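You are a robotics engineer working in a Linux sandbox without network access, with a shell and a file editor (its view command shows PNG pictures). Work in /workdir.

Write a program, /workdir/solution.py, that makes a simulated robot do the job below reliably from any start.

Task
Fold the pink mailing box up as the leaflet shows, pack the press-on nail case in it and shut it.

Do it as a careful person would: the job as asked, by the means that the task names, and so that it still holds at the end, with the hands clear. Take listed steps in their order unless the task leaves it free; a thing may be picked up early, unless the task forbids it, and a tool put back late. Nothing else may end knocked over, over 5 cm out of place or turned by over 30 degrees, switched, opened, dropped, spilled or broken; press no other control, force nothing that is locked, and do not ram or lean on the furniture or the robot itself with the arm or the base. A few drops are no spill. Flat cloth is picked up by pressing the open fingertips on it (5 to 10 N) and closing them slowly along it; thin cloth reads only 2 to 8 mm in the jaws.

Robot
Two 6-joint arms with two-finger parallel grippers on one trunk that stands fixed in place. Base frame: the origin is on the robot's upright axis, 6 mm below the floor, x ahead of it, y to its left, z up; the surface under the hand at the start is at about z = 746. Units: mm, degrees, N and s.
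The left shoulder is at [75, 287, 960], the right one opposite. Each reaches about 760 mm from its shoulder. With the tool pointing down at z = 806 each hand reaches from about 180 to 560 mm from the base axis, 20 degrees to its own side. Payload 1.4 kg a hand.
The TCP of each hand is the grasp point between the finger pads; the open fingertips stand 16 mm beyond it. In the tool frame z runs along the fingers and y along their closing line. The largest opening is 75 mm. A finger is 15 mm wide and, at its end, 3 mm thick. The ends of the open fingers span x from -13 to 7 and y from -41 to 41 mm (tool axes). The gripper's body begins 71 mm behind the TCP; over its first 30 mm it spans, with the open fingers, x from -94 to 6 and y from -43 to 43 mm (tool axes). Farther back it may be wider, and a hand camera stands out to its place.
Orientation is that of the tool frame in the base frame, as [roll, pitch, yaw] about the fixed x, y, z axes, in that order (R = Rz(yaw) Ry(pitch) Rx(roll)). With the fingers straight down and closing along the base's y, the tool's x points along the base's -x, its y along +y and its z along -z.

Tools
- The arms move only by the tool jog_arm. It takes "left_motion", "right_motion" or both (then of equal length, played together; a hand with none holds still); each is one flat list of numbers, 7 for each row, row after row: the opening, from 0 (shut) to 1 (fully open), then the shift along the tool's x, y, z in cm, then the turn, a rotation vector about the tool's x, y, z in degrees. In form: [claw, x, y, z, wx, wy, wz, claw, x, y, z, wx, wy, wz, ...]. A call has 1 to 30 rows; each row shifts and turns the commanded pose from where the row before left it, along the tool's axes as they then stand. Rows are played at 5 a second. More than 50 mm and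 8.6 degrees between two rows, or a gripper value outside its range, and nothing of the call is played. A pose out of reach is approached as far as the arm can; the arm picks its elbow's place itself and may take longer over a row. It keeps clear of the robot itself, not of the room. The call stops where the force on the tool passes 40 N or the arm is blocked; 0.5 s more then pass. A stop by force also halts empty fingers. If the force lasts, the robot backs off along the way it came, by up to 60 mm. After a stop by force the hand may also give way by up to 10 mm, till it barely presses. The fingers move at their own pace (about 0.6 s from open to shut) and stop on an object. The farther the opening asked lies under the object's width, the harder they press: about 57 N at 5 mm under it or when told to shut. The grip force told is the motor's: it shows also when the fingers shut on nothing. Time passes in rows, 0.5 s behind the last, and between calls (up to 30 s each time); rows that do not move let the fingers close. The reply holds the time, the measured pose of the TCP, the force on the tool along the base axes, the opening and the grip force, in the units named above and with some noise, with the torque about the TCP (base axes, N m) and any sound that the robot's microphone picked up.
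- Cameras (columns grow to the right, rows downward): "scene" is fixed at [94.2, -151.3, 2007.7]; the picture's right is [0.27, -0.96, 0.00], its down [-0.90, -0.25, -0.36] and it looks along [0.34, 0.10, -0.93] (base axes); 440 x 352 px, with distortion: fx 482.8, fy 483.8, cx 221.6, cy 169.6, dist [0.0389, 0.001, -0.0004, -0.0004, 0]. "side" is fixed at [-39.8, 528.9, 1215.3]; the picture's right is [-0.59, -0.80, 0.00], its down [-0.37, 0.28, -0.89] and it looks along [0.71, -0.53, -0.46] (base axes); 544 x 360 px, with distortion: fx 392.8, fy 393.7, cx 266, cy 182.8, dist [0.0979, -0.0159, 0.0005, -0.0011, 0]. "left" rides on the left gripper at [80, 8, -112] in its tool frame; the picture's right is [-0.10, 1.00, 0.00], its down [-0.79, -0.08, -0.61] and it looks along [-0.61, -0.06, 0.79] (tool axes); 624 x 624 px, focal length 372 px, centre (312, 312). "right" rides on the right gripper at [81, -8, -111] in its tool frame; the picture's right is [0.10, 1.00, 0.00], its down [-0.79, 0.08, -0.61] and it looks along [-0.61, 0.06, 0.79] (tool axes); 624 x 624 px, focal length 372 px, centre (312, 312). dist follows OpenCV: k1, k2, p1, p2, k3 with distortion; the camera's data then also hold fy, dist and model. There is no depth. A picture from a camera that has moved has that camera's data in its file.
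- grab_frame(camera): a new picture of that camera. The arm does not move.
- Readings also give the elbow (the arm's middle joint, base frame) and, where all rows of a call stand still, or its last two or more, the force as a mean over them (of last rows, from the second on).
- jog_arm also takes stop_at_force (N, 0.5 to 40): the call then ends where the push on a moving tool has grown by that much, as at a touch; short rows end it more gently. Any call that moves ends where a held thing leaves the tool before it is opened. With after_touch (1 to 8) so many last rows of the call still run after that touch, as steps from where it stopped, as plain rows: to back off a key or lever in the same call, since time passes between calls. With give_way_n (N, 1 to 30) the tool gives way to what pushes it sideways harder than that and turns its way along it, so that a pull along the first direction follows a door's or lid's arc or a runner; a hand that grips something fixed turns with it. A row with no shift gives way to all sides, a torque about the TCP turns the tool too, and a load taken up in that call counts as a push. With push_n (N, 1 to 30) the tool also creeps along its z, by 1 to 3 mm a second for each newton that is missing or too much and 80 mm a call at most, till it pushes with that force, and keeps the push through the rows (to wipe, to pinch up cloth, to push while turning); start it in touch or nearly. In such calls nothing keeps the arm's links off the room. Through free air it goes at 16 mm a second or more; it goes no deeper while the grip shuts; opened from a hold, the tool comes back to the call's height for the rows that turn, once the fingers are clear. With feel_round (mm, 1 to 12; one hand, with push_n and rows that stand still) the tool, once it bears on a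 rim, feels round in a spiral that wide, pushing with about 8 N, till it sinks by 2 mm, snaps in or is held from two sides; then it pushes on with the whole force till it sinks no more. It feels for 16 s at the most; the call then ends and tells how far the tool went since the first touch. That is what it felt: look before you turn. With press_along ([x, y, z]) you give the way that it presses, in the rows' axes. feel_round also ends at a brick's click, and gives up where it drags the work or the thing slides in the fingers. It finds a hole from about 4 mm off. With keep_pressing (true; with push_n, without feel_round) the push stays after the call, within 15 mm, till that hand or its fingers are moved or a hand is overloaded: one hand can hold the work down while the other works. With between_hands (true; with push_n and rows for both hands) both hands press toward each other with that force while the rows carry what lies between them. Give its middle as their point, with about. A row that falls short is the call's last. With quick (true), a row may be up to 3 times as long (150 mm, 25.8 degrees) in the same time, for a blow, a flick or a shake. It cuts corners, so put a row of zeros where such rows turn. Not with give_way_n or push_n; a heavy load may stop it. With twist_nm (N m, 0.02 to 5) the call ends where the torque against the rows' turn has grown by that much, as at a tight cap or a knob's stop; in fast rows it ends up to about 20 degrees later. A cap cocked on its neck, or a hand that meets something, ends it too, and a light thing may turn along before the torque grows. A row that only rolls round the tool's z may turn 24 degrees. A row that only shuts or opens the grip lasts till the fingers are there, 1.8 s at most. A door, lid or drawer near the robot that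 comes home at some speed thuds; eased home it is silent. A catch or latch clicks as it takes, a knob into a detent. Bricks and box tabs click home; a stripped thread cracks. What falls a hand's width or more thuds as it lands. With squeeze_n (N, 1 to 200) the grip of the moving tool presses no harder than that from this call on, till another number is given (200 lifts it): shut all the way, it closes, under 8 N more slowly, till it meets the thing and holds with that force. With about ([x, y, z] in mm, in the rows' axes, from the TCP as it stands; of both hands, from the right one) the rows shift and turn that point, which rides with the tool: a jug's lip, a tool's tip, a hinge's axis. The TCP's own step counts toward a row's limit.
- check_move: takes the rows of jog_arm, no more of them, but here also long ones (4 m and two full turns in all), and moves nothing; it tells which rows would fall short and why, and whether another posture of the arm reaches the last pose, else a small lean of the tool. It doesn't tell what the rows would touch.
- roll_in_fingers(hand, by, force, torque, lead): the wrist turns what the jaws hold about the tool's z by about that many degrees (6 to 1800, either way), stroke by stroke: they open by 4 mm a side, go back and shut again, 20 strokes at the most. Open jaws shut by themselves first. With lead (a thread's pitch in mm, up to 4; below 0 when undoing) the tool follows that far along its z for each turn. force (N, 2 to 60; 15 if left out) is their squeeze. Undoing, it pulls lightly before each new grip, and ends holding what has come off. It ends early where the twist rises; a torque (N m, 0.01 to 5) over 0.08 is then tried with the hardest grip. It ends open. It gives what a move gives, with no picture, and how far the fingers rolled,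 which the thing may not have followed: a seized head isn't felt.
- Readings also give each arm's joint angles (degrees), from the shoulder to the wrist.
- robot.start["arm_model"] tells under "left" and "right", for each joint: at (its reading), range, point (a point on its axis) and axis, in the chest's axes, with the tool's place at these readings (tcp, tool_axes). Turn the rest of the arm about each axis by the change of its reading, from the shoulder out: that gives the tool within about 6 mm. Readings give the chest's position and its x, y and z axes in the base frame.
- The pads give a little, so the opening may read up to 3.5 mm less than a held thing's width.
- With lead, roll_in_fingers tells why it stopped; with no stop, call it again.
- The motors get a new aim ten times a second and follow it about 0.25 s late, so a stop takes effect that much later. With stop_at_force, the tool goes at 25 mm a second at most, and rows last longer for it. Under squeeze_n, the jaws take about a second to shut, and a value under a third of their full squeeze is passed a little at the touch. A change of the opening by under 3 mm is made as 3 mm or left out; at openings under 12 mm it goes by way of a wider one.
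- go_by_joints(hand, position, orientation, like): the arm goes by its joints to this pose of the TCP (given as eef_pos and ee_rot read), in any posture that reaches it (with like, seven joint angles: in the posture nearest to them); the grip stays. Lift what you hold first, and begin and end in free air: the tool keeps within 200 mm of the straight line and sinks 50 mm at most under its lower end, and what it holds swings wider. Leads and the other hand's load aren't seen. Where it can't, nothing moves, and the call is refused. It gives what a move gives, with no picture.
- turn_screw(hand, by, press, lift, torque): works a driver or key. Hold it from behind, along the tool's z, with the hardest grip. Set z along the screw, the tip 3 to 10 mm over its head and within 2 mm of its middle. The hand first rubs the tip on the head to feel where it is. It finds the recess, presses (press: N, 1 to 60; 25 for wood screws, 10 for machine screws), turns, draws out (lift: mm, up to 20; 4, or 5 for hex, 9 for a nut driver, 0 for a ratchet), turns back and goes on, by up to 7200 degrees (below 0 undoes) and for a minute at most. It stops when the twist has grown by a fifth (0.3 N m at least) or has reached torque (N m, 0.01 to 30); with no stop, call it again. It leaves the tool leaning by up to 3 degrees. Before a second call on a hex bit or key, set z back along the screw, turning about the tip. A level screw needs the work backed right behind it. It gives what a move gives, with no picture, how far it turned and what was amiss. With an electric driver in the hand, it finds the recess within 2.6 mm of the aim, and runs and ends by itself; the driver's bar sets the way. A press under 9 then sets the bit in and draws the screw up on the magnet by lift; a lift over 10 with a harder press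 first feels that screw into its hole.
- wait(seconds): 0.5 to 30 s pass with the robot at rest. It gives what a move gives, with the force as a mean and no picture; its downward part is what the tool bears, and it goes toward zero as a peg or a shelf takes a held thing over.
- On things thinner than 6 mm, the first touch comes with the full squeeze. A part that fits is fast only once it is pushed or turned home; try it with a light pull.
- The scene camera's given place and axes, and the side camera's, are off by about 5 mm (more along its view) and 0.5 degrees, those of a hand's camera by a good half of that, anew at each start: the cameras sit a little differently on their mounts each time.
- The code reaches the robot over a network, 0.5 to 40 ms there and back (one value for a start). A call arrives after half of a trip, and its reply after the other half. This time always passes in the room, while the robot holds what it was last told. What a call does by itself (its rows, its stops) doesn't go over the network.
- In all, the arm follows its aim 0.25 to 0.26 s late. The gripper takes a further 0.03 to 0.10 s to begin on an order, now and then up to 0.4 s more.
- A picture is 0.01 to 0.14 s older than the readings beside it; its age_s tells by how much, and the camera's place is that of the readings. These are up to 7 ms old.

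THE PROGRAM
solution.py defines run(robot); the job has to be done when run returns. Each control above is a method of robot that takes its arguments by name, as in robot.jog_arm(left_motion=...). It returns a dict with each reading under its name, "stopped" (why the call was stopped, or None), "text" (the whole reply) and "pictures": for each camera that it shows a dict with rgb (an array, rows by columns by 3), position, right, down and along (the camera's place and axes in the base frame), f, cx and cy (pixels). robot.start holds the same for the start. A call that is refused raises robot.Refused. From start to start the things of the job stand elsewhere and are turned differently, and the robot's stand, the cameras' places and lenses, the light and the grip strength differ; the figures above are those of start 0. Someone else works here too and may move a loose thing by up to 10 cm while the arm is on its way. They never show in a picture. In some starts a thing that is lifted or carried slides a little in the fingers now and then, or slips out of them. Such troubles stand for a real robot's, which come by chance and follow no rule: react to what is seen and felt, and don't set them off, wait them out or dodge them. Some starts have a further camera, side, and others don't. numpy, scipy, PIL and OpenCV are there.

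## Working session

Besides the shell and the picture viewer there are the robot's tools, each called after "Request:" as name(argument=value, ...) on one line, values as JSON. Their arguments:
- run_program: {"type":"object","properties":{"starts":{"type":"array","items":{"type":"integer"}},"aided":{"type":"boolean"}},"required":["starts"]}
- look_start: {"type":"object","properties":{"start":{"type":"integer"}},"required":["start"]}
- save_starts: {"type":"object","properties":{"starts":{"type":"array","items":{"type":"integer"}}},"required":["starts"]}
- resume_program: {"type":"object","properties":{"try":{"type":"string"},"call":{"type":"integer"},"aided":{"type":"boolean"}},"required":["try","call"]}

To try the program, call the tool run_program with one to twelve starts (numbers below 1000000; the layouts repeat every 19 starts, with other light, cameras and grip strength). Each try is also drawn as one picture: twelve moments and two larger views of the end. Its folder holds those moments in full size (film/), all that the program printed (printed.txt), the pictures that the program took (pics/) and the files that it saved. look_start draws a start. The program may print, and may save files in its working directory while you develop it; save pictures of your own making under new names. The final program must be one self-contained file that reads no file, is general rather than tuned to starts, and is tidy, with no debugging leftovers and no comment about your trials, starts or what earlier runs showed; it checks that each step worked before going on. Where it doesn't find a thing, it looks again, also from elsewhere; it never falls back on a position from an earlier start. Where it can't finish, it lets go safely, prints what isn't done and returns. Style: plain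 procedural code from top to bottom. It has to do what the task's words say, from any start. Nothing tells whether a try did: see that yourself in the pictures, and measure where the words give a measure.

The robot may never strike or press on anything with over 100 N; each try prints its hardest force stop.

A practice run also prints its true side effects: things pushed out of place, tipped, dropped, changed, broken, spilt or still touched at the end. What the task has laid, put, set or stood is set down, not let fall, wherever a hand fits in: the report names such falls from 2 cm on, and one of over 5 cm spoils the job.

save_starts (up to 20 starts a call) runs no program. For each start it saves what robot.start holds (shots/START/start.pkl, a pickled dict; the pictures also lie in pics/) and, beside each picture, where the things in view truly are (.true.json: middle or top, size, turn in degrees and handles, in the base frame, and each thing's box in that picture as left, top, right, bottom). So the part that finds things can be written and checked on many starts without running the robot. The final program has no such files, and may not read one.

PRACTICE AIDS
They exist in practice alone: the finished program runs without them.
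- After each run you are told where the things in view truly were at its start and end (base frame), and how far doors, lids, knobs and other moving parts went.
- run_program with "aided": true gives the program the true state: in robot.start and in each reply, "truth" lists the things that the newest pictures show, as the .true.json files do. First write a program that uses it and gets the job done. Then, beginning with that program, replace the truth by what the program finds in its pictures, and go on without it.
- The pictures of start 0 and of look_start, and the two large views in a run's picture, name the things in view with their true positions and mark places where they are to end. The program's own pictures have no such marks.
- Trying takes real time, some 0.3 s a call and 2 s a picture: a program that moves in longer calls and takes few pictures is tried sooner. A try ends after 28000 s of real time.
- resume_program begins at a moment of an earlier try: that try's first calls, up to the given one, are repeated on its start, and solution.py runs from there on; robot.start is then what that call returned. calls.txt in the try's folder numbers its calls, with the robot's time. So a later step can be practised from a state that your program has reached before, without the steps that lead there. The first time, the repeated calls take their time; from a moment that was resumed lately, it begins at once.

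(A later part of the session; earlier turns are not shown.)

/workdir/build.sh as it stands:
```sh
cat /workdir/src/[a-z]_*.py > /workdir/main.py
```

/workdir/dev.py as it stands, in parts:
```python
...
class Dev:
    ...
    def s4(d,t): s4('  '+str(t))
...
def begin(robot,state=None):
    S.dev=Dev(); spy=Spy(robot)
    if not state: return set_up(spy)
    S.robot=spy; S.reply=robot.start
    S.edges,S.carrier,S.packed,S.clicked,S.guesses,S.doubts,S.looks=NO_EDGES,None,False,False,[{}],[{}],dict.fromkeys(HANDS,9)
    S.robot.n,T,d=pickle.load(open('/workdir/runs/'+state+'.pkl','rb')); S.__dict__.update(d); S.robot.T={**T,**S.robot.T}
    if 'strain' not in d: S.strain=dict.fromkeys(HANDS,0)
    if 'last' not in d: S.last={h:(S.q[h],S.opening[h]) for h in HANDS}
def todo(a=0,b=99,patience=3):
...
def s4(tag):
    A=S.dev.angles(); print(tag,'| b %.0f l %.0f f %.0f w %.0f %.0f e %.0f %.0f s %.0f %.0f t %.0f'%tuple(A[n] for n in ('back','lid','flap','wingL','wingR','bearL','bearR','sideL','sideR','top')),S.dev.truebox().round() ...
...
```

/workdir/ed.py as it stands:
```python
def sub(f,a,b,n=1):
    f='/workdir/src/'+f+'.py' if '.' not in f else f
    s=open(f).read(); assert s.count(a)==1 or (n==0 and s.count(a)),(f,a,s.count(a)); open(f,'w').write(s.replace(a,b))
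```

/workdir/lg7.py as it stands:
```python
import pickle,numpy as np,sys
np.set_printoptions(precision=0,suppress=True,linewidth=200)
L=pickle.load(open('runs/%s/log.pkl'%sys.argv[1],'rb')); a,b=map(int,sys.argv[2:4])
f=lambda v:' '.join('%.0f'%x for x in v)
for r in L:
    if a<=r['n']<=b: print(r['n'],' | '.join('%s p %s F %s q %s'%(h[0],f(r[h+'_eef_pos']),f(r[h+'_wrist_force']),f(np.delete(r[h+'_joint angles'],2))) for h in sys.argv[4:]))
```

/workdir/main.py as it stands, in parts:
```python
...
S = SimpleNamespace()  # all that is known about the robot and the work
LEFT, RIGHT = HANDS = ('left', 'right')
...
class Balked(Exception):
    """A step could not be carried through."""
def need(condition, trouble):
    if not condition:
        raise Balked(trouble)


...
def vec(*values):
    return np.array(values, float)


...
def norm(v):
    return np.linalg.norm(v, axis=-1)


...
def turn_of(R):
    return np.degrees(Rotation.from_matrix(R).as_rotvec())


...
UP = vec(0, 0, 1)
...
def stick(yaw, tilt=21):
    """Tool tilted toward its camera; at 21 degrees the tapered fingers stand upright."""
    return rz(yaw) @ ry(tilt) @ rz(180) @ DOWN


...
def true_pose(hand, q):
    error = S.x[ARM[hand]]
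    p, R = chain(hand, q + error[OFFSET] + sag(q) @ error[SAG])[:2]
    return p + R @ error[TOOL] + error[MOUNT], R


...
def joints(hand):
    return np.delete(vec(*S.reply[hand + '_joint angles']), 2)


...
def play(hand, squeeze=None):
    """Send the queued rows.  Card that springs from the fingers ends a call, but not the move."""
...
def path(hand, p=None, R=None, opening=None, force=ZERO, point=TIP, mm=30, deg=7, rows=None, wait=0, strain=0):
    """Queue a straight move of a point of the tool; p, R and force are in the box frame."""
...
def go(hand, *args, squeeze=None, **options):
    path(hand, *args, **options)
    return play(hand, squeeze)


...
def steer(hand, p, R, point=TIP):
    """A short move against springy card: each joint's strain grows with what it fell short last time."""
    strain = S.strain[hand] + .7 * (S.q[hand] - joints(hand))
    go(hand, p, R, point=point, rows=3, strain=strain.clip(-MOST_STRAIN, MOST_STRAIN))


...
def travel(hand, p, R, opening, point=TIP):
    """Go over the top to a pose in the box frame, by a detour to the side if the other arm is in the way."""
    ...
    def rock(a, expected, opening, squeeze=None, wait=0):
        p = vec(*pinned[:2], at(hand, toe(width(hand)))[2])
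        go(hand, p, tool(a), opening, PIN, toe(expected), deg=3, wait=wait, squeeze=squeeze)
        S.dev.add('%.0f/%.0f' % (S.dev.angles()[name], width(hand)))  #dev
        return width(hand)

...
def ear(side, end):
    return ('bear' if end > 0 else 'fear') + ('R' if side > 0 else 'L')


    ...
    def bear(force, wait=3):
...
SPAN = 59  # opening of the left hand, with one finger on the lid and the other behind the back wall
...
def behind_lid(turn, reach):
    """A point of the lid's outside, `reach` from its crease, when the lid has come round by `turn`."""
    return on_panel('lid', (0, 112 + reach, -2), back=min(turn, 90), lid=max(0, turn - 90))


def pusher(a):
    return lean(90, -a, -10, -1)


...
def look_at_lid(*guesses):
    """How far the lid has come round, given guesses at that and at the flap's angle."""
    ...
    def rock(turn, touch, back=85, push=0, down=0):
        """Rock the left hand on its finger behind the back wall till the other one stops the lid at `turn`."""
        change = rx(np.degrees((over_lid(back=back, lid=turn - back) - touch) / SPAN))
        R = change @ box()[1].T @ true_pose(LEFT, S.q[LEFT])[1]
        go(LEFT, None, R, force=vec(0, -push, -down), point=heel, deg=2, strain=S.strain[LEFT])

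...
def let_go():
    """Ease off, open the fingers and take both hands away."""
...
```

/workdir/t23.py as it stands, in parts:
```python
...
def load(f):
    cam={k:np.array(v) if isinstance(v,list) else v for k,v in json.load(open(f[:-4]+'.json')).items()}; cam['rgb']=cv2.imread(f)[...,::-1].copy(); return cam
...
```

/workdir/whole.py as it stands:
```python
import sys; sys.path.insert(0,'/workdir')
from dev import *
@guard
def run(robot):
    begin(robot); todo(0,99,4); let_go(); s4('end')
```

```bash
cd /workdir; python3 - <<'E'
from ed import sub
sub('f_fold',"""    for force in (28, 28, 28, 31, 31, 34, 34):
        bear(force, 10)
        print('  F', S.reply['left_wrist_force'], turn_of(box()[1].T @ true_pose(LEFT, joints(LEFT))[1] @ stick(-120, 0).T))  #dev
""","""    for force in (28, 28, 29, 30):
        bear(force, 10)
        if S.reply['left_wrist_force'][2] > 32:
            break
""")
E
grep -A12 'done packing' runs/093_start10/dev.txt | cut -c1-220; n=$(grep 'done packing' runs/093_start10/dev.txt | grep -o '#[0-9]*' | cut -c2-); python3 lg7.py 093_start10 $((n+4)) $((n+13)) right;  n=$(grep 'done packing' runs/093_start12/dev.txt | grep -o '#[0-9]*' | cut -c2-); python3 lg7.py 093_start12 $((n+4)) $((n+13)) right
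```

```text
  done packing the case #372 [398.  -3. 748.  18.] est [ 0. -1. -1.  0.] front=89(88) top=92(90) inner=87(90) flap=50(50) sideL=89(90) fearL=90(90) bearL=92(95) wingL=96(98) sideR=90(90) fearR=90(90) bearR=91(90) wingR=9
  unreachable 378 l -1
  stop 381 row 1 (row 1: the arm would meet the robot's body; short by 13.0 mm and 0.0 degrees)
Trouble with raising the lid: left hand, row 1 (row 1: the arm would meet the robot's body; short by 13.0 mm and 0.0 degrees)
  trouble #381 [400.  -8. 762.  19.] est [ -3.   6. -15.  -0.] front=89(89) top=92(90) inner=88(90) flap=50(51) sideL=89(91) fearL=90(90) bearL=92(94) wingL=96(98) sideR=90(89) fearR=90(90) bearR=91(92) wingR=99(99)
  unreachable 381 l -5
  unreachable 395 l -1
  stop 398 row 1 (row 1: the arm would meet the robot's body; short by 4.0 mm and 0.0 degrees)
Trouble with raising the lid: left hand, row 1 (row 1: the arm would meet the robot's body; short by 4.0 mm and 0.0 degrees)
  trouble #398 [400. -12. 762.  19.] est [ -2.   7. -15.  -0.] front=89(90) top=90(91) inner=91(90) flap=50(51) sideL=89(91) fearL=90(87) bearL=92(92) wingL=96(98) sideR=90(89) fearR=90(90) bearR=91(91) wingR=99(99)
  unreachable 398 l -5
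  unreachable 412 l -2
  stop 415 row 2 (row 2: the arm would meet the robot's body; short by 20.0 mm and 0.0 degrees)
377 r p 408 -70 776 F 0 -0 0 q 33 37 105 19 94 17
378 r p 412 -79 777 F 2 1 1 q 27 35 109 14 80 15
379 r p 412 -79 777 F 2 1 -1 q 27 35 109 14 80 15
380 r p 412 -79 777 F 2 0 1 q 27 35 109 14 80 15
381 r p 412 -78 777 F -1 -0 -0 q 27 35 109 14 80 15
382 r p 412 -78 777 F 0 -0 1 q 27 35 109 14 80 15
383 r p 412 -78 777 F 0 -0 -0 q 27 35 109 14 80 15
384 r p 413 -78 778 F -2 -0 0 q 27 35 108 14 80 15
385 r p 306 -299 1018 F 1 -0 0 q 0 -0 95 80 90 0
409 r p 431 -48 775 F -1 -0 -0 q 34 41 98 19 95 18
410 r p 435 -58 776 F 2 2 0 q 28 39 103 13 81 16
411 r p 435 -58 776 F 1 2 1 q 28 39 103 13 81 16
412 r p 430 -50 774 F 0 -2 6 q 34 41 98 19 95 17
413 r p 431 -51 774 F -2 -2 7 q 34 41 98 20 95 18
414 r p 431 -51 774 F -2 -2 7 q 34 41 98 20 95 18
415 r p 430 -51 772 F -0 0 0 q 34 41 98 20 95 18
416 r p 436 -48 837 F 0 -0 -1 q 34 35 93 31 95 18
417 r p 436 -49 837 F 0 0 -1 q 34 35 93 31 95 18
```

```bash
cd /workdir; for s in 45 54 48; do python3 - <<E
L=[l.split() for l in open('runs/095_start$s/calls.txt')]
i=[k for k,l in enumerate(L) if l[3]=='go_by_joints' and k>2][0]
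print($s,i,' '.join('%s%.1f'%(L[k][3][:2],float(L[k][1])-float(L[k-1][1])) for k in range(i-16,i+1)))
E
done; grep -h -B2 'force on the tool' runs/09[2-4]*/dev.txt | grep -v Trouble | cut -c1-140
```

```text
45 74 jo1.8 jo2.8 jo2.2 jo2.3 gr0.0 jo4.2 jo1.6 jo1.3 jo1.3 jo2.2 jo1.9 gr0.0 jo4.4 jo6.5 gr0.0 jo1.8 go0.7
54 65 jo1.9 jo2.4 jo2.1 jo2.3 gr0.0 jo4.5 jo1.3 jo1.4 jo2.0 jo2.8 jo2.1 jo2.4 gr0.0 jo4.6 jo1.3 jo1.1 go0.7
48 120 jo1.3 jo2.0 jo2.5 jo2.1 jo2.2 gr0.0 jo4.4 jo1.3 jo1.4 jo2.2 jo2.5 jo2.1 jo2.3 gr0.0 jo4.4 jo0.6 go0.7
  sideL l fan10 est 28 true 28  [ 1.1 -3.2] L-3 17/40 17/40 33/39 61/38
  sideL l fan10 est 31 true 31  [ 2.3 -2.9] L-2 22/38 22/38 38/38 66/37
  stop 131 stopped in row 4 (left hand): the force on the tool passed its limit at 40 N (the readings are from after the stop); the commande
  trouble #131 [406.  76. 738.  13.] est [1. 6. 2. 1.] sideL=46(31) sideR=47(49)
  sideL l fan10 est 33 true 31  [ 2.2 -4. ] L-4
  stop 142 stopped in row 4 (left hand): the force on the tool passed its limit at 40 N (the readings are from after the stop); the commande
--
  sideR l fan-10 est 0 true 0 
  sideR l fan-10 est 5 true 6  [-4.6 -6.6] 0/52 0/52 0/52 L19 0/43 0/43 19/40 5/9
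  stop 127 stopped in row 2 (left hand): the force on the tool passed its limit at 40 N (the readings are from after the stop); the commande
  trouble #127 [414.  75. 736.  16.] est [-3.  9. -1.  1.] sideL=80(80) sideR=22(5)
  sideR l fan-10 est 22 true 22  [-4.7 -6.5] 6/51 6/51 6/51 L19 8/42 8/42 26/41 53/39
  stop 142 stopped in row 2 (left hand): the force on the tool passed its limit at 40 N (the readings are from after the stop); the commande
--
  sideL l fan10 est 0 true 0 
  sideL l fan10 est 21 true 17  [ 0.3 -2.3] 0/52 L15 0/44 0/44 17/43 44/38
  stop 99 stopped in row 4 (left hand): the force on the tool passed its limit at 40 N (the readings are from after the stop); the commanded
--
  sideL l fan0 est 25 true 26  [-4.8 -6.9] 8/51 8/51 8/50 L24 8/42 9/42 28/40 55/39
  sideL l fan0 est 35 true 36  [-4.7 -6.6] L2 26/42 26/41 43/37 71/36
  stop 70 stopped in row 12 (left hand): the force on the tool passed its limit at 40 N (the readings are from after the stop); the commande
--
  case r 1.08 [ 12. -14.  -1.] [-2.8 -4.   0. ]
  case r 1.05 [-0.9 -2.7 -1. ] [-3.6 -6.7 -1. ]
  stop 49 stopped in row 6 (right hand): the force on the tool passed its limit at 40 N (the readings are from after the stop); the commande
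--
  sideL l fan0 est 0 true 0 
  sideL l fan0 est 20 true 19  [-6.3 -7.5] 0/52 0/52 0/52 0/52 L8 0/50 0/50 21/46 45/39
  stop 87 stopped in row 12 (left hand): the force on the tool passed its limit at 40 N (the readings are from after the stop); the commande
```

```bash
cd /workdir; python3 - <<'E'
import pickle,glob,numpy as np
for d in sorted(glob.glob('/workdir/runs/09[46]_*')):
    n=pickle.load(open(d+'/pinched.pkl','rb'))[0]; L=pickle.load(open(d+'/log.pkl','rb'))
    F=[(max(np.linalg.norm(r[h+'_wrist_force']) for h in('left','right')),r['n']) for r in L if not n<r['n']<n+16]
    f=np.array([a for a,_ in F if a>12]); print(d[-11:],len(f),np.percentile(f,[5,50,90]).round(),[(round(a),b) for a,b in sorted(F)[-4:]])
L=pickle.load(open('/workdir/runs/096_start48/log.pkl','rb'))
print(' '.join('%d:%.0f/%.0f'%(r['n'],r['left_wrist_force'][2],r['left_gripper_width']) for r in L if 85<r['n']<150))
E
```

```text
094_start19 176 [19. 22. 24.] [(26, 250), (26, 178), (27, 243), (27, 242)]
094_start20 179 [20. 23. 26.] [(29, 162), (29, 326), (30, 253), (30, 242)]
094_start22 185 [19. 22. 25.] [(27, 282), (27, 274), (27, 190), (27, 264)]
094_start25 196 [19. 23. 25.] [(27, 177), (27, 59), (28, 295), (28, 294)]
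094_start27 177 [20. 23. 25.] [(28, 313), (28, 258), (28, 257), (28, 314)]
094_start28 191 [18. 22. 25.] [(26, 131), (26, 329), (27, 266), (28, 147)]
094_start30 186 [19. 22. 24.] [(26, 86), (26, 162), (26, 302), (26, 358)]
094_start37 217 [19. 22. 24.] [(25, 418), (26, 391), (26, 434), (26, 390)]
096_start42 182 [19. 22. 24.] [(26, 316), (26, 317), (28, 314), (29, 315)]
096_start45 197 [19. 23. 25.] [(27, 282), (27, 358), (28, 281), (28, 380)]
096_start48 203 [19. 21. 24.] [(25, 161), (25, 345), (26, 145), (26, 327)]
096_start50 178 [19. 22. 24.] [(26, 237), (26, 345), (26, 313), (26, 323)]
096_start54 182 [20. 22. 24.] [(26, 355), (26, 264), (26, 149), (27, 349)]
86:19/56 87:23/42 88:22/38 89:21/31 90:23/27 91:21/25 92:20/20 93:19/16 94:3/75 95:-0/75 97:1/75 99:24/52 100:22/52 101:22/52 102:22/52 103:22/44 104:20/44 105:20/43 106:22/38 107:2/56 108:0/75 110:22/51 111:22/41 112:21/41 113:20/40 114:22/38 115:3/56 116:-1/75 118:22/48 119:23/39 120:22/39 121:21/37 122:25/35 123:3/56 124:0/75 126:22/75 127:22/68 128:21/54 129:21/32 130:21/29 131:22/25 132:21/22 133:19/20 134:20/15 135:4/75 136:0/75 138:22/75 139:22/54 140:21/49 141:21/48 142:20/45 143:20/41 144:24/41 145:26/32 146:22/26 147:21/21 148:4/75 149:0/75
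```

```bash
cd /workdir; python3 - <<'E'
from ed import sub
sub('f_fold',"""        path(hand, p, mm=14)
        go(hand, opening=0, wait=4, squeeze=25)
""","""        off_table = vec(*p[:2], max(p[2], 7 + 25 * abs(R[2, 1])))
        path(hand, off_table, mm=14)
        go(hand, p, opening=0, rows=3, wait=2, squeeze=25)
""")
sub('f_fold',"""        go(hand, opening=50, wait=2)
        go(hand, p + 55 * UP)
""","""        path(hand, opening=20, wait=1)
        path(hand, off_table, opening=50, rows=2, wait=1)
        go(hand, p + 55 * UP)
""")
E
sh build.sh; grep -E 'MARK s14' runs/096*/dev.txt; cat > inj.py <<'E'
import sys; sys.path.insert(0,'/workdir')
from dev import *
def inject(name,when):
    f=getattr(main,name); c=[0]
    def g(*a,**k):
        r=f(*a,**k); c[0]+=1
        if c[0] in when: raise Balked('injected')
        return r
    setattr(main,name,g)
E
cat > solution.py <<'E'
import sys; sys.path.insert(0,'/workdir')
from inj import *
@guard
def run(robot):
    begin(robot,'096_start45/s14'); inject('look_at_lid',[4]); todo(16,18,5); let_go(); s4('end')
E
```

```text
runs/096_start42/dev.txt:  MARK s14 356
runs/096_start45/dev.txt:  MARK s14 400
runs/096_start48/dev.txt:  MARK s14 388
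runs/096_start50/dev.txt:  MARK s14 357
runs/096_start54/dev.txt:  MARK s14 365
```

Request:
resume_program(try="096_start45", call=400, aided=true)

```text
start 45: the program ran to its end; ended at 1421 s after 291 calls; force stops 0; side effects: none; picture: runs/101_start45/film.png
truly, at the start (base frame, mm): pink mailing box middle [517.0, 9.0, 734.0], turned 48.0 degrees; press-on nail case middle [643.0, -288.0, 744.0], turned -94.0 degrees; pink mailing box inside top [515.0, 11.0, 736.0], turned 48.0 degrees; pink mailing box left lid wing middle [318.0, 56.0, 734.0], turned to 0.0 degrees (shut 90.0, open 0.0); pink mailing box lid middle [386.0, 127.0, 734.0], turned to 0.0 degrees (shut 90.0, open 0.0); pink mailing box lid flap middle [325.0, 182.0, 734.0], turned to 0.0 degrees (shut 90.0, open 0.0); pink mailing box left back ear middle [377.0, -10.0, 734.0], turned to 0.0 degrees (shut 90.0, open 0.0); pink mailing box back wall middle [449.0, 70.0, 734.0], turned to -0.0 degrees (shut 90.0, open 0.0); pink mailing box right lid wing middle [449.0, 202.0, 734.0], turned to 0.0 degrees (shut 90.0, open 0.0); pink mailing box right back ear middle [522.0, 150.0, 734.0], turned to 0.0 degrees (shut 90.0, open 0.0); pink mailing box left side middle [444.0, -71.0, 734.0], turned to 0.0 degrees (shut 90.0, open 0.0); pink mailing box right side middle [589.0, 90.0, 734.0], turned to 0.0 degrees (shut 90.0, open 0.0); pink mailing box left front ear middle [513.0, -133.0, 734.0], turned to -0.0 degrees (shut 90.0, open 0.0); pink mailing box front wall middle [584.0, -51.0, 734.0], turned to -0.0 degrees (shut 90.0, open 0.0); pink mailing box wall top middle [602.0, -68.0, 734.0], turned to -0.0 degrees (shut 90.0, open 0.0); pink mailing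 box right front ear middle [658.0, 28.0, 734.0], turned to -0.0 degrees (shut 90.0, open 0.0)
truly, at the end (base frame, mm): pink mailing box middle [437.0, -3.0, 734.0], turned 14.0 degrees; press-on nail case middle [643.0, -288.0, 744.0], turned -94.0 degrees; pink mailing box inside top [437.0, -2.0, 736.0], turned 14.0 degrees; pink mailing box wall top middle [453.0, -67.0, 778.0], turned to 75.7 degrees (shut 90.0, open 0.0); pink mailing box left back ear middle [361.0, 46.0, 756.0], turned to 89.6 degrees (shut 90.0, open 0.0); pink mailing box back wall middle [420.0, 65.0, 756.0], turned to 87.1 degrees (shut 90.0, open 0.0); pink mailing box front wall middle [454.0, -71.0, 756.0], turned to 89.5 degrees (shut 90.0, open 0.0); pink mailing box inner wall middle [452.0, -64.0, 758.0], turned to 103.1 degrees (shut 90.0, open 0.0); pink mailing box lid flap middle [451.0, -59.0, 759.0], turned to 86.3 degrees (shut 90.0, open 0.0); pink mailing box left side middle [353.0, -24.0, 756.0], turned to 89.1 degrees (shut 90.0, open 0.0); pink mailing box left lid wing middle [358.0, -18.0, 761.0], turned to 96.4 degrees (shut 90.0, open 0.0); pink mailing box right back ear middle [482.0, 76.0, 756.0], turned to 89.6 degrees (shut 90.0, open 0.0); pink mailing box lid middle [435.0, 4.0, 777.0], turned to 93.3 degrees (shut 90.0, open 0.0); pink mailing box right lid wing middle [514.0, 20.0, 761.0], turned to 95.5 degrees (shut 90.0, open 0.0); pink mailing box right side middle [521.0, 18.0, 756.0], turned to 89.1 degrees (shut 90.0, open 0.0)
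truly, parts that move: pink mailing box left lid wing turns from 90 (shut) to 0 (open) degrees: 0 at the start, 0 to 172 on the way, 96.4 at the end; pink mailing box lid turns from 90 (shut) to 0 (open) degrees: 0 at the start, -0.1 to 93.3 on the way, 93.3 at the end; pink mailing box lid flap turns from 90 (shut) to 0 (open) degrees: 0 at the start, 0 to 126.8 on the way, 86.3 at the end; pink mailing box left back ear turns from 90 (shut) to 0 (open) degrees: 0 at the start, 0 to 111.1 on the way, 89.6 at the end; pink mailing box back wall turns from 90 (shut) to 0 (open) degrees: -0 at the start, -0.6 to 91.5 on the way, 87.1 at the end; pink mailing box right lid wing turns from 90 (shut) to 0 (open) degrees: 0 at the start, 0 to 172 on the way, 95.5 at the end; pink mailing box right back ear turns from 90 (shut) to 0 (open) degrees: 0 at the start, 0 to 111 on the way, 89.6 at the end; pink mailing box left side turns from 90 (shut) to 0 (open) degrees: 0 at the start, 0 to 89.1 on the way, 89.1 at the end
Trouble with shutting the lid: injected
Trouble with shutting the lid: the flap does not go in
Trouble with shutting the lid: the lid has sprung open
Trouble with shutting the lid: the lid is not where it should be
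end | b 87 l 93 f 86 w 96 96 e 90 90 s 89 89 t 76 [437.  -3. 732.  14.]
```

```bash
cd /workdir; cat sq.sh; grep -E 'Trouble|trouble|bend|done|off|end|look|stop|unreach' runs/101_start45/dev.txt | sh sq.sh | cut -c1-170
```

```text
sed -E 's/(front|top|inner|side.|.ear.|wing.|flap|back|lid)=[-0-9]+\([-0-9]+\) ?//g; s/\. / /g; s/\.\]/]/g; s/ +/ /g; s/-0\b/0/g' | cut -c1-160
 done raising the lid #414 [426 -8 732 16] est [-12 -6 2 -1] 
Trouble with shutting the lid: injected
 trouble #444 [432 -15 732 18] est [-11 -2 2 0] 
 bend 102 turn 156.8
 bend 112 turn 157.3
 bend 115 turn 157.8
 bend 116 turn 158.4
 bend 118 turn 159.2
 bend 118 turn 159.9
 bend 116 turn 161.4
 bend 119 turn 163.0
 bend 115 turn 164.8
 bend 117 turn 167.3
 off | b 90 l 80 f 95 w 98 97 e 92 92 s 89 89 t 79 [435 -8 732 15]
Trouble with shutting the lid: the flap does not go in
 trouble #524 [435 -8 732 15] est [-9 -5 1 -1] 
 bend 90 turn 161.0
 bend 113 turn 154.9
 bend 117 turn 158.2
 bend 119 turn 159.4
 bend 115 turn 162.2
 bend 114 turn 164.8
 bend 116 turn 168.7
 off | b 86 l 85 f 91 w 98 97 e 89 89 s 89 89 t 78 [438 -5 732 15]
Trouble with shutting the lid: the lid has sprung open
 trouble #601 [442 -15 732 15] est [-11 6 1 -1] 
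 bend 0 turn 164.1
 bend 119 turn 155.4
 bend 121 turn 157.3
 bend 116 turn 159.0
 bend 112 turn 161.4
 bend 107 turn 164.4
 bend 110 turn 169.8
 off | b 86 l 85 f 91 w 96 96 e 89 89 s 88 88 t 76 [440 -10 734 14]
 look 674 r 0.39 148 [ 5.1 20.9 0.2 0.1 0 7.5]
Trouble with shutting the lid: the lid is not where it should be
 trouble #674 [440 -8 748 14] est [-12 -1 -15 0] 
 done shutting the lid #690 [437 -3 732 14] est [-9 -4 1 -1] 
end | b 87 l 93 f 86 w 96 96 e 90 90 s 89 89 t 76 [437 -3 732 14]
```

```bash
cd /workdir; grep -E 'Trouble|trouble|tuck|off|press' runs/101_start45/dev.txt | sed -E 's/(front|top|inner|side.|.ear.|wing.)=[-0-9]+\([-0-9]+\) ?//g; s/\. / /g; s/\.\]/]/g; s/ +/ /g; s/-0\b/0/g; s/ w [0-9 ]*e / e /; s/ s [0-9 ]*t [0-9]*//' | cut -c1-150; grep -A1 '^  off' runs/101_start45/dev.txt | grep check | grep -oE '#[0-9]+|(back|lid|flap)=[-0-9]+\([-0-9]+\)' | tr '\n' ' '; for d in runs/09[46]_*; do grep -A1 '^  off' $d/dev.txt | tr '\n' ' ' | grep -oE 'b [0-9]+ l [0-9]+ f [0-9]+|(back|lid|flap)=[-0-9]+\([-0-9]+\)' | tr '\n' ' '; grep -c bend $d/dev.txt; done
```

```text
 tuck 155 [-65 88] [0 0 1] [0 0 0 0 0 0] L [ 3 75 35] | b 91 l 63 f 62 e 92 92 [434 -21 732 18]
 tuck 156 [-63 83] [ 1 1 -2] [0 0 0 0 0 -1] L [ 3 75 35] | b 91 l 66 f 66 e 92 92 [433 -17 732 18]
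 tuck 157 [-60 79] [ 0 0 0] [0 0 0 0 0 -1] L [ 3 75 35] | b 90 l 67 f 68 e 92 92 [432 -16 732 18]
 tuck 158 [-57 75] [ 0 -1 1] [0 0 0 0 1 -1] L [ 3 75 35] | b 90 l 67 f 74 e 92 92 [432 -16 732 18]
 tuck 158 [-48 72] [ 0 -6 -1] [0 0 0 0 0 0] L [ 2 74 33] | b 90 l 70 f 86 e 92 92 [432 -15 732 18]
Trouble with shutting the lid: injected
 trouble #444 [432 -15 732 18] est [-11 -2 2 0] back=89(91) lid=70(70) flap=86(100) 
 tuck 155 [-65 88] [0 0 1] [0 0 1 0 0 0] L [ 1 71 43] | b 91 l 61 f 68 e 105 105 [433 -7 732 15]
 tuck 156 [-63 83] [0 -2 2] [0 0 0 0 0 0] L [ 1 71 43] | b 91 l 62 f 71 e 105 105 [433 -7 732 15]
 tuck 157 [-60 79] [0 -2 -1] [0 0 0 0 0 0] L [ 1 70 44] | b 91 l 64 f 78 e 104 104 [433 -7 732 15]
 tuck 158 [-57 75] [-1 -2 -2] [ 0 0 0 1 0 -1] L [ 1 70 44] | b 91 l 64 f 87 e 103 103 [433 -7 732 15]
 tuck 158 [-48 72] [ 3 -5 -3] [ 0 0 0 0 0 -1] L [ 1 70 43] | b 91 l 65 f 103 e 102 102 [433 -7 732 14]
 tuck 159 [-49 69] [ 2 -2 -4] [ 1 0 0 0 -1 0] L [ 3 67 43] | b 91 l 66 f 114 e 101 101 [433 -7 732 14]
 tuck 160 [-49 68] [ 0 -2 -5] [ 1 0 0 0 -1 0] L [ 3 65 43] | b 91 l 67 f 117 e 101 101 [433 -7 732 14]
 tuck 160 [-49 66] [-1 -1 -3] [ 1 0 0 1 -2 0] L [ 2 66 43] | b 91 l 67 f 118 e 101 101 [433 -7 732 15]
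 tuck 161 [-49 65] [-1 -1 -2] [ 1 -1 0 1 -3 0] L [ 2 66 43] | b 91 l 68 f 121 e 101 101 [433 -7 732 15]
 tuck 162 [-50 63] [-1 0 -1] [ 1 -1 0 0 -3 0] L [ 2 67 43] | b 91 l 69 f 121 e 101 101 [434 -8 732 15]
 tuck 162 [-50 62] [0 -1 1] [ 1 -1 0 0 -3 0] L [ 2 66 43] | b 91 l 70 f 122 e 101 101 [434 -8 732 15]
 tuck 163 [-50 60] [1 0 3] [ 1 -1 1 -1 -3 1] L [ 2 67 44] | b 91 l 71 f 125 e 100 100 [434 -8 732 14]
 tuck 165 [-51 56] [ 1 -2 3] [ 1 -1 1 0 -3 1] L [ 1 67 43] | b 91 l 74 f 123 e 98 98 [434 -8 732 14]
 tuck 167 [-51 52] [ 2 0 2] [ 1 -1 1 0 -3 1] L [ 2 66 44] | b 91 l 75 f 124 e 94 94 [434 -8 732 15]
 off | b 90 l 80 f 95 e 92 92 [435 -8 732 15]
Trouble with shutting the lid: the flap does not go in
 trouble #524 [435 -8 732 15] est [-9 -5 1 -1] back=91(91) lid=64(64) flap=74(73) 
 tuck 156 [-62 81] [0 0 0] [0 0 0 0 0 0] L [ 2 68 45] | b 91 l 64 f 78 e 105 105 [437 -4 732 15]
 tuck 156 [-61 79] [0 -1 -2] [0 0 0 0 0 0] L [ 2 68 45] | b 91 l 65 f 80 e 104 104 [437 -4 732 15]
 tuck 157 [-59 77] [-1 -2 -1] [0 0 0 0 0 0] L [ 2 67 46] | b 91 l 65 f 80 e 104 104 [437 -4 732 15]
 tuck 158 [-57 75] [-1 -3 -1] [0 0 0 1 0 -1] L [ 2 67 46] | b 91 l 66 f 84 e 103 102 [437 -4 732 15]
 tuck 158 [-48 72] [ 3 -7 -2] [ 0 0 -1 1 0 0] L [ 1 65 45] | b 91 l 68 f 98 e 98 98 [437 -4 732 15]
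 tuck 158 [-48 72] [ 3 -2 -1] [ 1 0 0 0 -1 0] L [ 3 63 46] | b 91 l 64 f 117 e 98 98 [437 -4 732 15]
 tuck 158 [-48 71] [ 0 -2 -4] [ 1 0 0 0 -2 0] L [ 2 62 45] | b 91 l 67 f 121 e 98 98 [437 -5 732 15]
 tuck 160 [-49 66] [0 -1 -1] [ 1 0 0 1 -2 0] L [ 2 62 45] | b 91 l 68 f 123 e 98 98 [438 -5 732 15]
 tuck 161 [-50 64] [ 0 -1 0] [ 1 0 0 1 -3 0] L [ 2 63 45] | b 91 l 70 f 121 e 98 98 [438 -5 732 15]
 tuck 164 [-50 58] [ 1 -2 2] [ 1 0 0 1 -3 1] L [ 3 63 45] | b 91 l 73 f 121 e 94 94 [438 -5 732 15]
 tuck 167 [-51 52] [ 0 -1 2] [ 1 0 0 0 -4 1] L [ 1 63 45] | b 89 l 78 f 122 e 92 92 [438 -5 732 15]
 off | b 86 l 85 f 91 e 89 89 [438 -5 732 15]
Trouble with shutting the lid: the lid has sprung open
 trouble #601 [442 -15 732 15] est [-11 6 1 -1] back=53(57) lid=50(49) flap=74(70) 
 tuck 154 [-61 87] [2 0 1] [0 0 0 0 0 0] L [ 2 69 46] | b 91 l 62 f 75 e 100 100 [439 -11 732 14]
 tuck 155 [-60 83] [ 3 0 2] [0 0 0 0 0 0] L [ 2 69 46] | b 91 l 62 f 76 e 99 99 [439 -11 732 14]
 tuck 156 [-59 79] [ 0 -2 -2] [0 0 0 0 0 0] L [ 2 69 46] | b 91 l 65 f 82 e 97 97 [439 -11 732 14]
 tuck 158 [-57 75] [ 1 -3 0] [0 0 0 0 0 -1] L [ 2 68 46] | b 91 l 66 f 83 e 96 96 [439 -11 732 14]
 tuck 158 [-48 72] [0 -8 -1] [ 0 0 0 1 0 0] L [ 0 67 45] | b 90 l 73 f 89 e 92 92 [439 -11 732 14]
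 tuck 158 [-48 72] [-2 1 -4] [ 1 0 0 0 -1 0] L [ 3 65 45] | b 90 l 66 f 121 e 92 92 [439 -11 732 14]
 tuck 158 [-48 71] [-1 0 -4] [ 1 0 -1 0 -1 0] L [ 1 64 45] | b 91 l 66 f 124 e 92 92 [439 -11 732 14]
 tuck 159 [-49 68] [ 2 -2 -2] [ 0 0 -1 0 -2 0] L [ 2 64 45] | b 91 l 68 f 118 e 92 92 [439 -11 732 14]
 tuck 161 [-49 65] [ 4 -3 2] [ 1 -1 0 0 -3 0] L [ 1 64 45] | b 91 l 70 f 117 e 92 92 [439 -11 732 14]
 tuck 163 [-50 60] [ 5 -3 6] [ 1 -1 1 -1 -2 1] L [ 1 65 45] | b 90 l 74 f 115 e 92 92 [440 -11 732 14]
 tuck 166 [-51 53] [ 2 -2 0] [ 1 0 1 -1 -3 1] L [ 1 67 45] | b 86 l 83 f 108 e 89 89 [440 -11 734 14]
 off | b 86 l 85 f 91 e 89 89 [440 -10 734 14]
Trouble with shutting the lid: the lid is not where it should be
 trouble #674 [440 -8 748 14] est [-12 -1 -15 0] back=86(89) lid=85(80) flap=91(116) 
 press [ -1 -45 58] [0 0.1 0.1 0.1 0.2 0.1] | b 87 l 88 f 90 e 89 89 [437 -3 732 14]
 press [ -1 -44 51] [0.1 0 0.2 0.1 0.2 0.3] | b 87 l 90 f 88 e 89 89 [437 -3 732 14]
 press [ 0 -46 47] [0.2 0.1 0.3 0.1 0.2 0.6] | b 87 l 92 f 87 e 90 90 [437 -3 732 14]
 press [ -1 -46 46] [0.2 0.2 0.5 0.1 0.3 0.9] | b 87 l 93 f 87 e 90 90 [437 -3 732 14]
 press [ -1 -46 45] [0.2 0.3 0.6 0.2 0.4 -1.2] | b 87 l 93 f 86 e 90 90 [437 -3 732 14]
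#524 back=91(91) lid=64(64) flap=74(73) #597 back=91(90) lid=80(81) flap=96(90) b 87 l 92 f 87 back=87(89) lid=92(91) flap=87(90) 7
b 87 l 90 f 89 back=87(87) lid=90(89) flap=89(88) 13
b 87 l 90 f 89 back=87(87) lid=90(90) flap=89(88) 15
b 87 l 91 f 88 back=87(89) lid=91(89) flap=88(88) 8
b 87 l 92 f 87 back=87(88) lid=92(92) flap=87(88) 13
b 87 l 92 f 88 back=87(88) lid=92(90) flap=88(90) 14
b 87 l 91 f 88 back=87(87) lid=91(91) flap=88(88) 13
b 87 l 92 f 87 back=87(90) lid=92(90) flap=87(90) 14
b 87 l 89 f 89 back=87(86) lid=89(90) flap=89(89) 11
b 87 l 90 f 89 back=87(87) lid=90(90) flap=89(88) 15
b 87 l 90 f 88 back=87(87) lid=90(90) flap=88(88) 6
b 87 l 90 f 88 back=87(88) lid=90(90) flap=88(88) 10
b 87 l 88 f 90 back=87(87) lid=88(88) flap=90(88) 14
```

```bash
cd /workdir; python3 - <<'E'
from ed import sub
sub('h_lid',"""    travel(LEFT, vec(0, 255, 70), pusher(48), SPAN, toe)
    for turn in range(30, 91, 5):
        path(LEFT, behind_lid(turn, np.interp(turn, (40, 90), (100, 54))), point=toe, rows=1)
    play(LEFT)
    for turn in (100, 110, 120, 130, 140, 148):
        steer(LEFT, behind_lid(turn, 52), pusher(np.interp(turn, (130, 150), (48, 40))), toe)
""","""    if S.angle['lid'] < 28:
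        travel(LEFT, vec(0, 255, 70), pusher(48), SPAN, toe)
        for turn in range(30, 91, 5):
            path(LEFT, behind_lid(turn, np.interp(turn, (40, 90), (100, 54))), point=toe, rows=1)
        play(LEFT)
        for turn in (100, 110, 120, 130, 140, 148):
            steer(LEFT, behind_lid(turn, 52), pusher(np.interp(turn, (130, 150), (48, 40))), toe)
    else:  # a lid that is creased already comes over when the back wall is pushed upright
        travel(LEFT, vec(0, 175, 26), pusher(42), SPAN, heel)
        go(LEFT, vec(0, 76, 26), point=heel, mm=8)
""")
sub('h_lid',"""    S.dev.s4('off')  #dev
    rock(158, touch)
    need(look_at_lid((170, 90), (178, 88), (163, 60), (155, 45)) > 165, 'the flap does not go in')
""","""    S.dev.s4('off')  #dev
    outcomes = (170, 90), (178, 88), (163, 60), (155, 45)
    for goal in (175, 179, 183):
        if look_at_lid(*outcomes) > 175:
            break
        rock(goal, touch, 86, down=2)
    rock(158, touch)
    need(look_at_lid(*outcomes) > 165, 'the flap does not go in')
""")
E
sh build.sh; sed -i 's/\[4\]/[6]/' solution.py; cat > ld.sh <<'E'
grep -E 'Trouble|trouble|tuck|off|press|look|stop' runs/$1/dev.txt | sed -E 's/(front|top|inner|side.|.ear.|wing.)=[-0-9]+\([-0-9]+\) ?//g; s/\. / /g; s/\.\]/]/g; s/ +/ /g; s/-0\b/0/g; s/ w [0-9 ]*e / e /; s/ s [0-9 ]*t [0-9]*//; s/(tuck [0-9]+) \[[^]]*\] (\[[^]]*\]) \[[^]]*\]/\1 \2/' | cut -c1-150
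E
```

```text
(no output)
```

Request:
resume_program(try="096_start45", call=400, aided=true)

```text
start 45: the program ran to its end; ended at 1176 s after 151 calls; force stops 0; side effects: none; picture: runs/102_start45/film.png
truly, at the start (base frame, mm): pink mailing box middle [517.0, 9.0, 734.0], turned 48.0 degrees; press-on nail case middle [643.0, -288.0, 744.0], turned -94.0 degrees; pink mailing box inside top [515.0, 11.0, 736.0], turned 48.0 degrees; pink mailing box left lid wing middle [318.0, 56.0, 734.0], turned to 0.0 degrees (shut 90.0, open 0.0); pink mailing box lid middle [386.0, 127.0, 734.0], turned to 0.0 degrees (shut 90.0, open 0.0); pink mailing box lid flap middle [325.0, 182.0, 734.0], turned to 0.0 degrees (shut 90.0, open 0.0); pink mailing box left back ear middle [377.0, -10.0, 734.0], turned to 0.0 degrees (shut 90.0, open 0.0); pink mailing box back wall middle [449.0, 70.0, 734.0], turned to -0.0 degrees (shut 90.0, open 0.0); pink mailing box right lid wing middle [449.0, 202.0, 734.0], turned to 0.0 degrees (shut 90.0, open 0.0); pink mailing box right back ear middle [522.0, 150.0, 734.0], turned to 0.0 degrees (shut 90.0, open 0.0); pink mailing box left side middle [444.0, -71.0, 734.0], turned to 0.0 degrees (shut 90.0, open 0.0); pink mailing box right side middle [589.0, 90.0, 734.0], turned to 0.0 degrees (shut 90.0, open 0.0); pink mailing box left front ear middle [513.0, -133.0, 734.0], turned to -0.0 degrees (shut 90.0, open 0.0); pink mailing box front wall middle [584.0, -51.0, 734.0], turned to -0.0 degrees (shut 90.0, open 0.0); pink mailing box wall top middle [602.0, -68.0, 734.0], turned to -0.0 degrees (shut 90.0, open 0.0); pink mailing box right front ear middle [658.0, 28.0, 734.0], turned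 to -0.0 degrees (shut 90.0, open 0.0)
truly, at the end (base frame, mm): pink mailing box middle [429.0, -13.0, 734.0], turned 15.0 degrees; press-on nail case middle [643.0, -288.0, 744.0], turned -94.0 degrees; pink mailing box inside top [428.0, -12.0, 736.0], turned 15.0 degrees; pink mailing box wall top middle [445.0, -77.0, 778.0], turned to 79.1 degrees (shut 90.0, open 0.0); pink mailing box front wall middle [446.0, -80.0, 756.0], turned to 89.4 degrees (shut 90.0, open 0.0); pink mailing box inner wall middle [444.0, -74.0, 758.0], turned to 99.8 degrees (shut 90.0, open 0.0); pink mailing box back wall middle [411.0, 55.0, 756.0], turned to 87.1 degrees (shut 90.0, open 0.0); pink mailing box lid flap middle [443.0, -69.0, 759.0], turned to 86.1 degrees (shut 90.0, open 0.0); pink mailing box left side middle [345.0, -35.0, 756.0], turned to 89.2 degrees (shut 90.0, open 0.0); pink mailing box left back ear middle [352.0, 35.0, 756.0], turned to 89.3 degrees (shut 90.0, open 0.0); pink mailing box left lid wing middle [350.0, -29.0, 761.0], turned to 97.9 degrees (shut 90.0, open 0.0); pink mailing box right back ear middle [472.0, 66.0, 756.0], turned to 89.3 degrees (shut 90.0, open 0.0); pink mailing box lid middle [427.0, -6.0, 777.0], turned to 93.4 degrees (shut 90.0, open 0.0); pink mailing box right lid wing middle [505.0, 11.0, 761.0], turned to 96.9 degrees (shut 90.0, open 0.0); pink mailing box right side middle [513.0, 9.0, 756.0], turned to 89.2 degrees (shut 90.0, open 0.0)
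truly, parts that move: pink mailing box left lid wing turns from 90 (shut) to 0 (open) degrees: 0 at the start, 0 to 98.2 on the way, 97.9 at the end; pink mailing box lid turns from 90 (shut) to 0 (open) degrees: 0 at the start, 0 to 93.5 on the way, 93.4 at the end; pink mailing box lid flap turns from 90 (shut) to 0 (open) degrees: 0 at the start, 0 to 132.4 on the way, 86.1 at the end; pink mailing box left back ear turns from 90 (shut) to 0 (open) degrees: 0 at the start, 0 to 95.6 on the way, 89.3 at the end; pink mailing box back wall turns from 90 (shut) to 0 (open) degrees: -0 at the start, -0.6 to 90.8 on the way, 87.1 at the end; pink mailing box right lid wing turns from 90 (shut) to 0 (open) degrees: 0 at the start, 0 to 97 on the way, 96.9 at the end; pink mailing box right back ear turns from 90 (shut) to 0 (open) degrees: 0 at the start, 0 to 95.6 on the way, 89.3 at the end; pink mailing box left side turns from 90 (shut) to 0 (open) degrees: 0 at the start, 0 to 89.2 on the way, 89.2 at the end
Trouble with shutting the lid: injected
end | b 87 l 93 f 86 w 98 97 e 89 89 s 89 89 t 79 [429. -13. 732.  15.]
```

```bash
cd /workdir; sh ld.sh 102_start45
```

```text
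 tuck 152 [-1 0 2] L [ 3 75 33] | b 91 l 60 f 62 e 93 93 [430 -19 732 18]
 tuck 154 [ 0 0 -1] L [ 3 75 33] | b 91 l 63 f 68 e 92 92 [430 -17 732 19]
 tuck 156 [-1 0 -3] L [ 3 75 33] | b 91 l 66 f 71 e 92 92 [428 -14 732 18]
 tuck 158 [ 0 0 1] L [ 3 76 32] | b 90 l 66 f 76 e 92 92 [429 -13 732 19]
 tuck 158 [ 2 -4 -2] L [ 3 75 32] | b 89 l 69 f 89 e 92 92 [429 -13 732 19]
 tuck 158 [ 7 -6 2] L [ 3 69 32] | b 87 l 70 f 96 e 92 92 [429 -13 732 18]
 tuck 159 [-2 -2 -5] L [ 3 68 32] | b 87 l 71 f 109 e 92 92 [429 -13 732 18]
 tuck 160 [-3 -1 -3] L [ 3 67 33] | b 88 l 71 f 114 e 92 92 [429 -13 732 19]
Trouble with shutting the lid: injected
 trouble #451 [429 -13 732 19] est [-12 -1 2 -1] back=88(90) lid=71(68) flap=114(117) 
 tuck 153 [-1 0 1] L [-2 70 29] | b 89 l 63 f 73 e 92 92 [426 -2 732 15]
 tuck 155 [-1 0 1] L [-2 70 29] | b 89 l 64 f 77 e 92 92 [426 -2 732 15]
 tuck 156 [ 0 -1 1] L [-2 70 29] | b 88 l 66 f 81 e 92 92 [427 -2 732 16]
 tuck 158 [-1 -2 -2] L [-2 70 29] | b 88 l 70 f 86 e 92 92 [427 -2 732 15]
 tuck 158 [ 4 -4 -3] L [-3 70 29] | b 87 l 70 f 101 e 92 92 [426 -1 732 16]
 tuck 159 [ 2 -3 -3] L [-1 68 30] | b 88 l 70 f 108 e 92 92 [426 -1 732 16]
 tuck 160 [ 1 -3 -2] L [-1 67 31] | b 88 l 70 f 110 e 92 92 [426 -1 732 16]
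 tuck 160 [ 1 -2 0] L [-1 66 32] | b 88 l 69 f 115 e 92 92 [427 -2 732 15]
 tuck 161 [ 1 0 -2] L [-1 65 33] | b 91 l 66 f 121 e 92 92 [428 -3 732 15]
 tuck 162 [ 2 1 0] L [-1 65 34] | b 91 l 67 f 123 e 92 92 [428 -5 732 16]
 tuck 162 [1 1 0] L [0 64 36] | b 91 l 67 f 126 e 92 92 [430 -8 732 15]
 tuck 163 [-1 2 0] L [-1 66 37] | b 91 l 68 f 126 e 92 92 [431 -10 732 15]
 tuck 164 [-4 0 -4] L [-1 66 38] | b 90 l 70 f 123 e 92 92 [431 -12 732 14]
 tuck 164 [-4 0 -1] L [-1 67 39] | b 91 l 71 f 122 e 92 92 [431 -13 732 14]
 tuck 165 [-4 1 -1] L [-3 68 39] | b 91 l 72 f 123 e 92 92 [432 -14 732 14]
 tuck 166 [-3 0 0] L [-2 69 40] | b 91 l 73 f 122 e 92 92 [432 -15 732 14]
 tuck 167 [-2 0 0] L [-2 71 40] | b 91 l 75 f 122 e 92 92 [432 -15 732 14]
 off | b 87 l 88 f 90 e 89 89 [427 -11 732 15]
 press [ -2 -45 56] [ 0 0.3 0 0.2 0.2 0.3] | b 87 l 88 f 90 e 89 89 [429 -13 732 15]
 press [ -2 -45 54] [ 0 0.5 0.1 0.3 0.4 0.6] | b 87 l 89 f 89 e 89 89 [429 -13 732 15]
 press [ -3 -45 47] [0.1 0.1 0.4 0.2 0.5 0.6] | b 87 l 92 f 87 e 89 89 [429 -13 732 15]
 press [ -2 -45 44] [0.1 0.3 0.7 0 0.7 0.6] | b 87 l 93 f 86 e 90 90 [429 -13 732 15]
 press [ -2 -45 43] [0.2 0.2 0.8 0.1 0.8 0.7] | b 87 l 94 f 86 e 90 90 [429 -13 732 15]
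```

```bash
cd /workdir; cp whole.py solution.py
```

```text
(no output)
```

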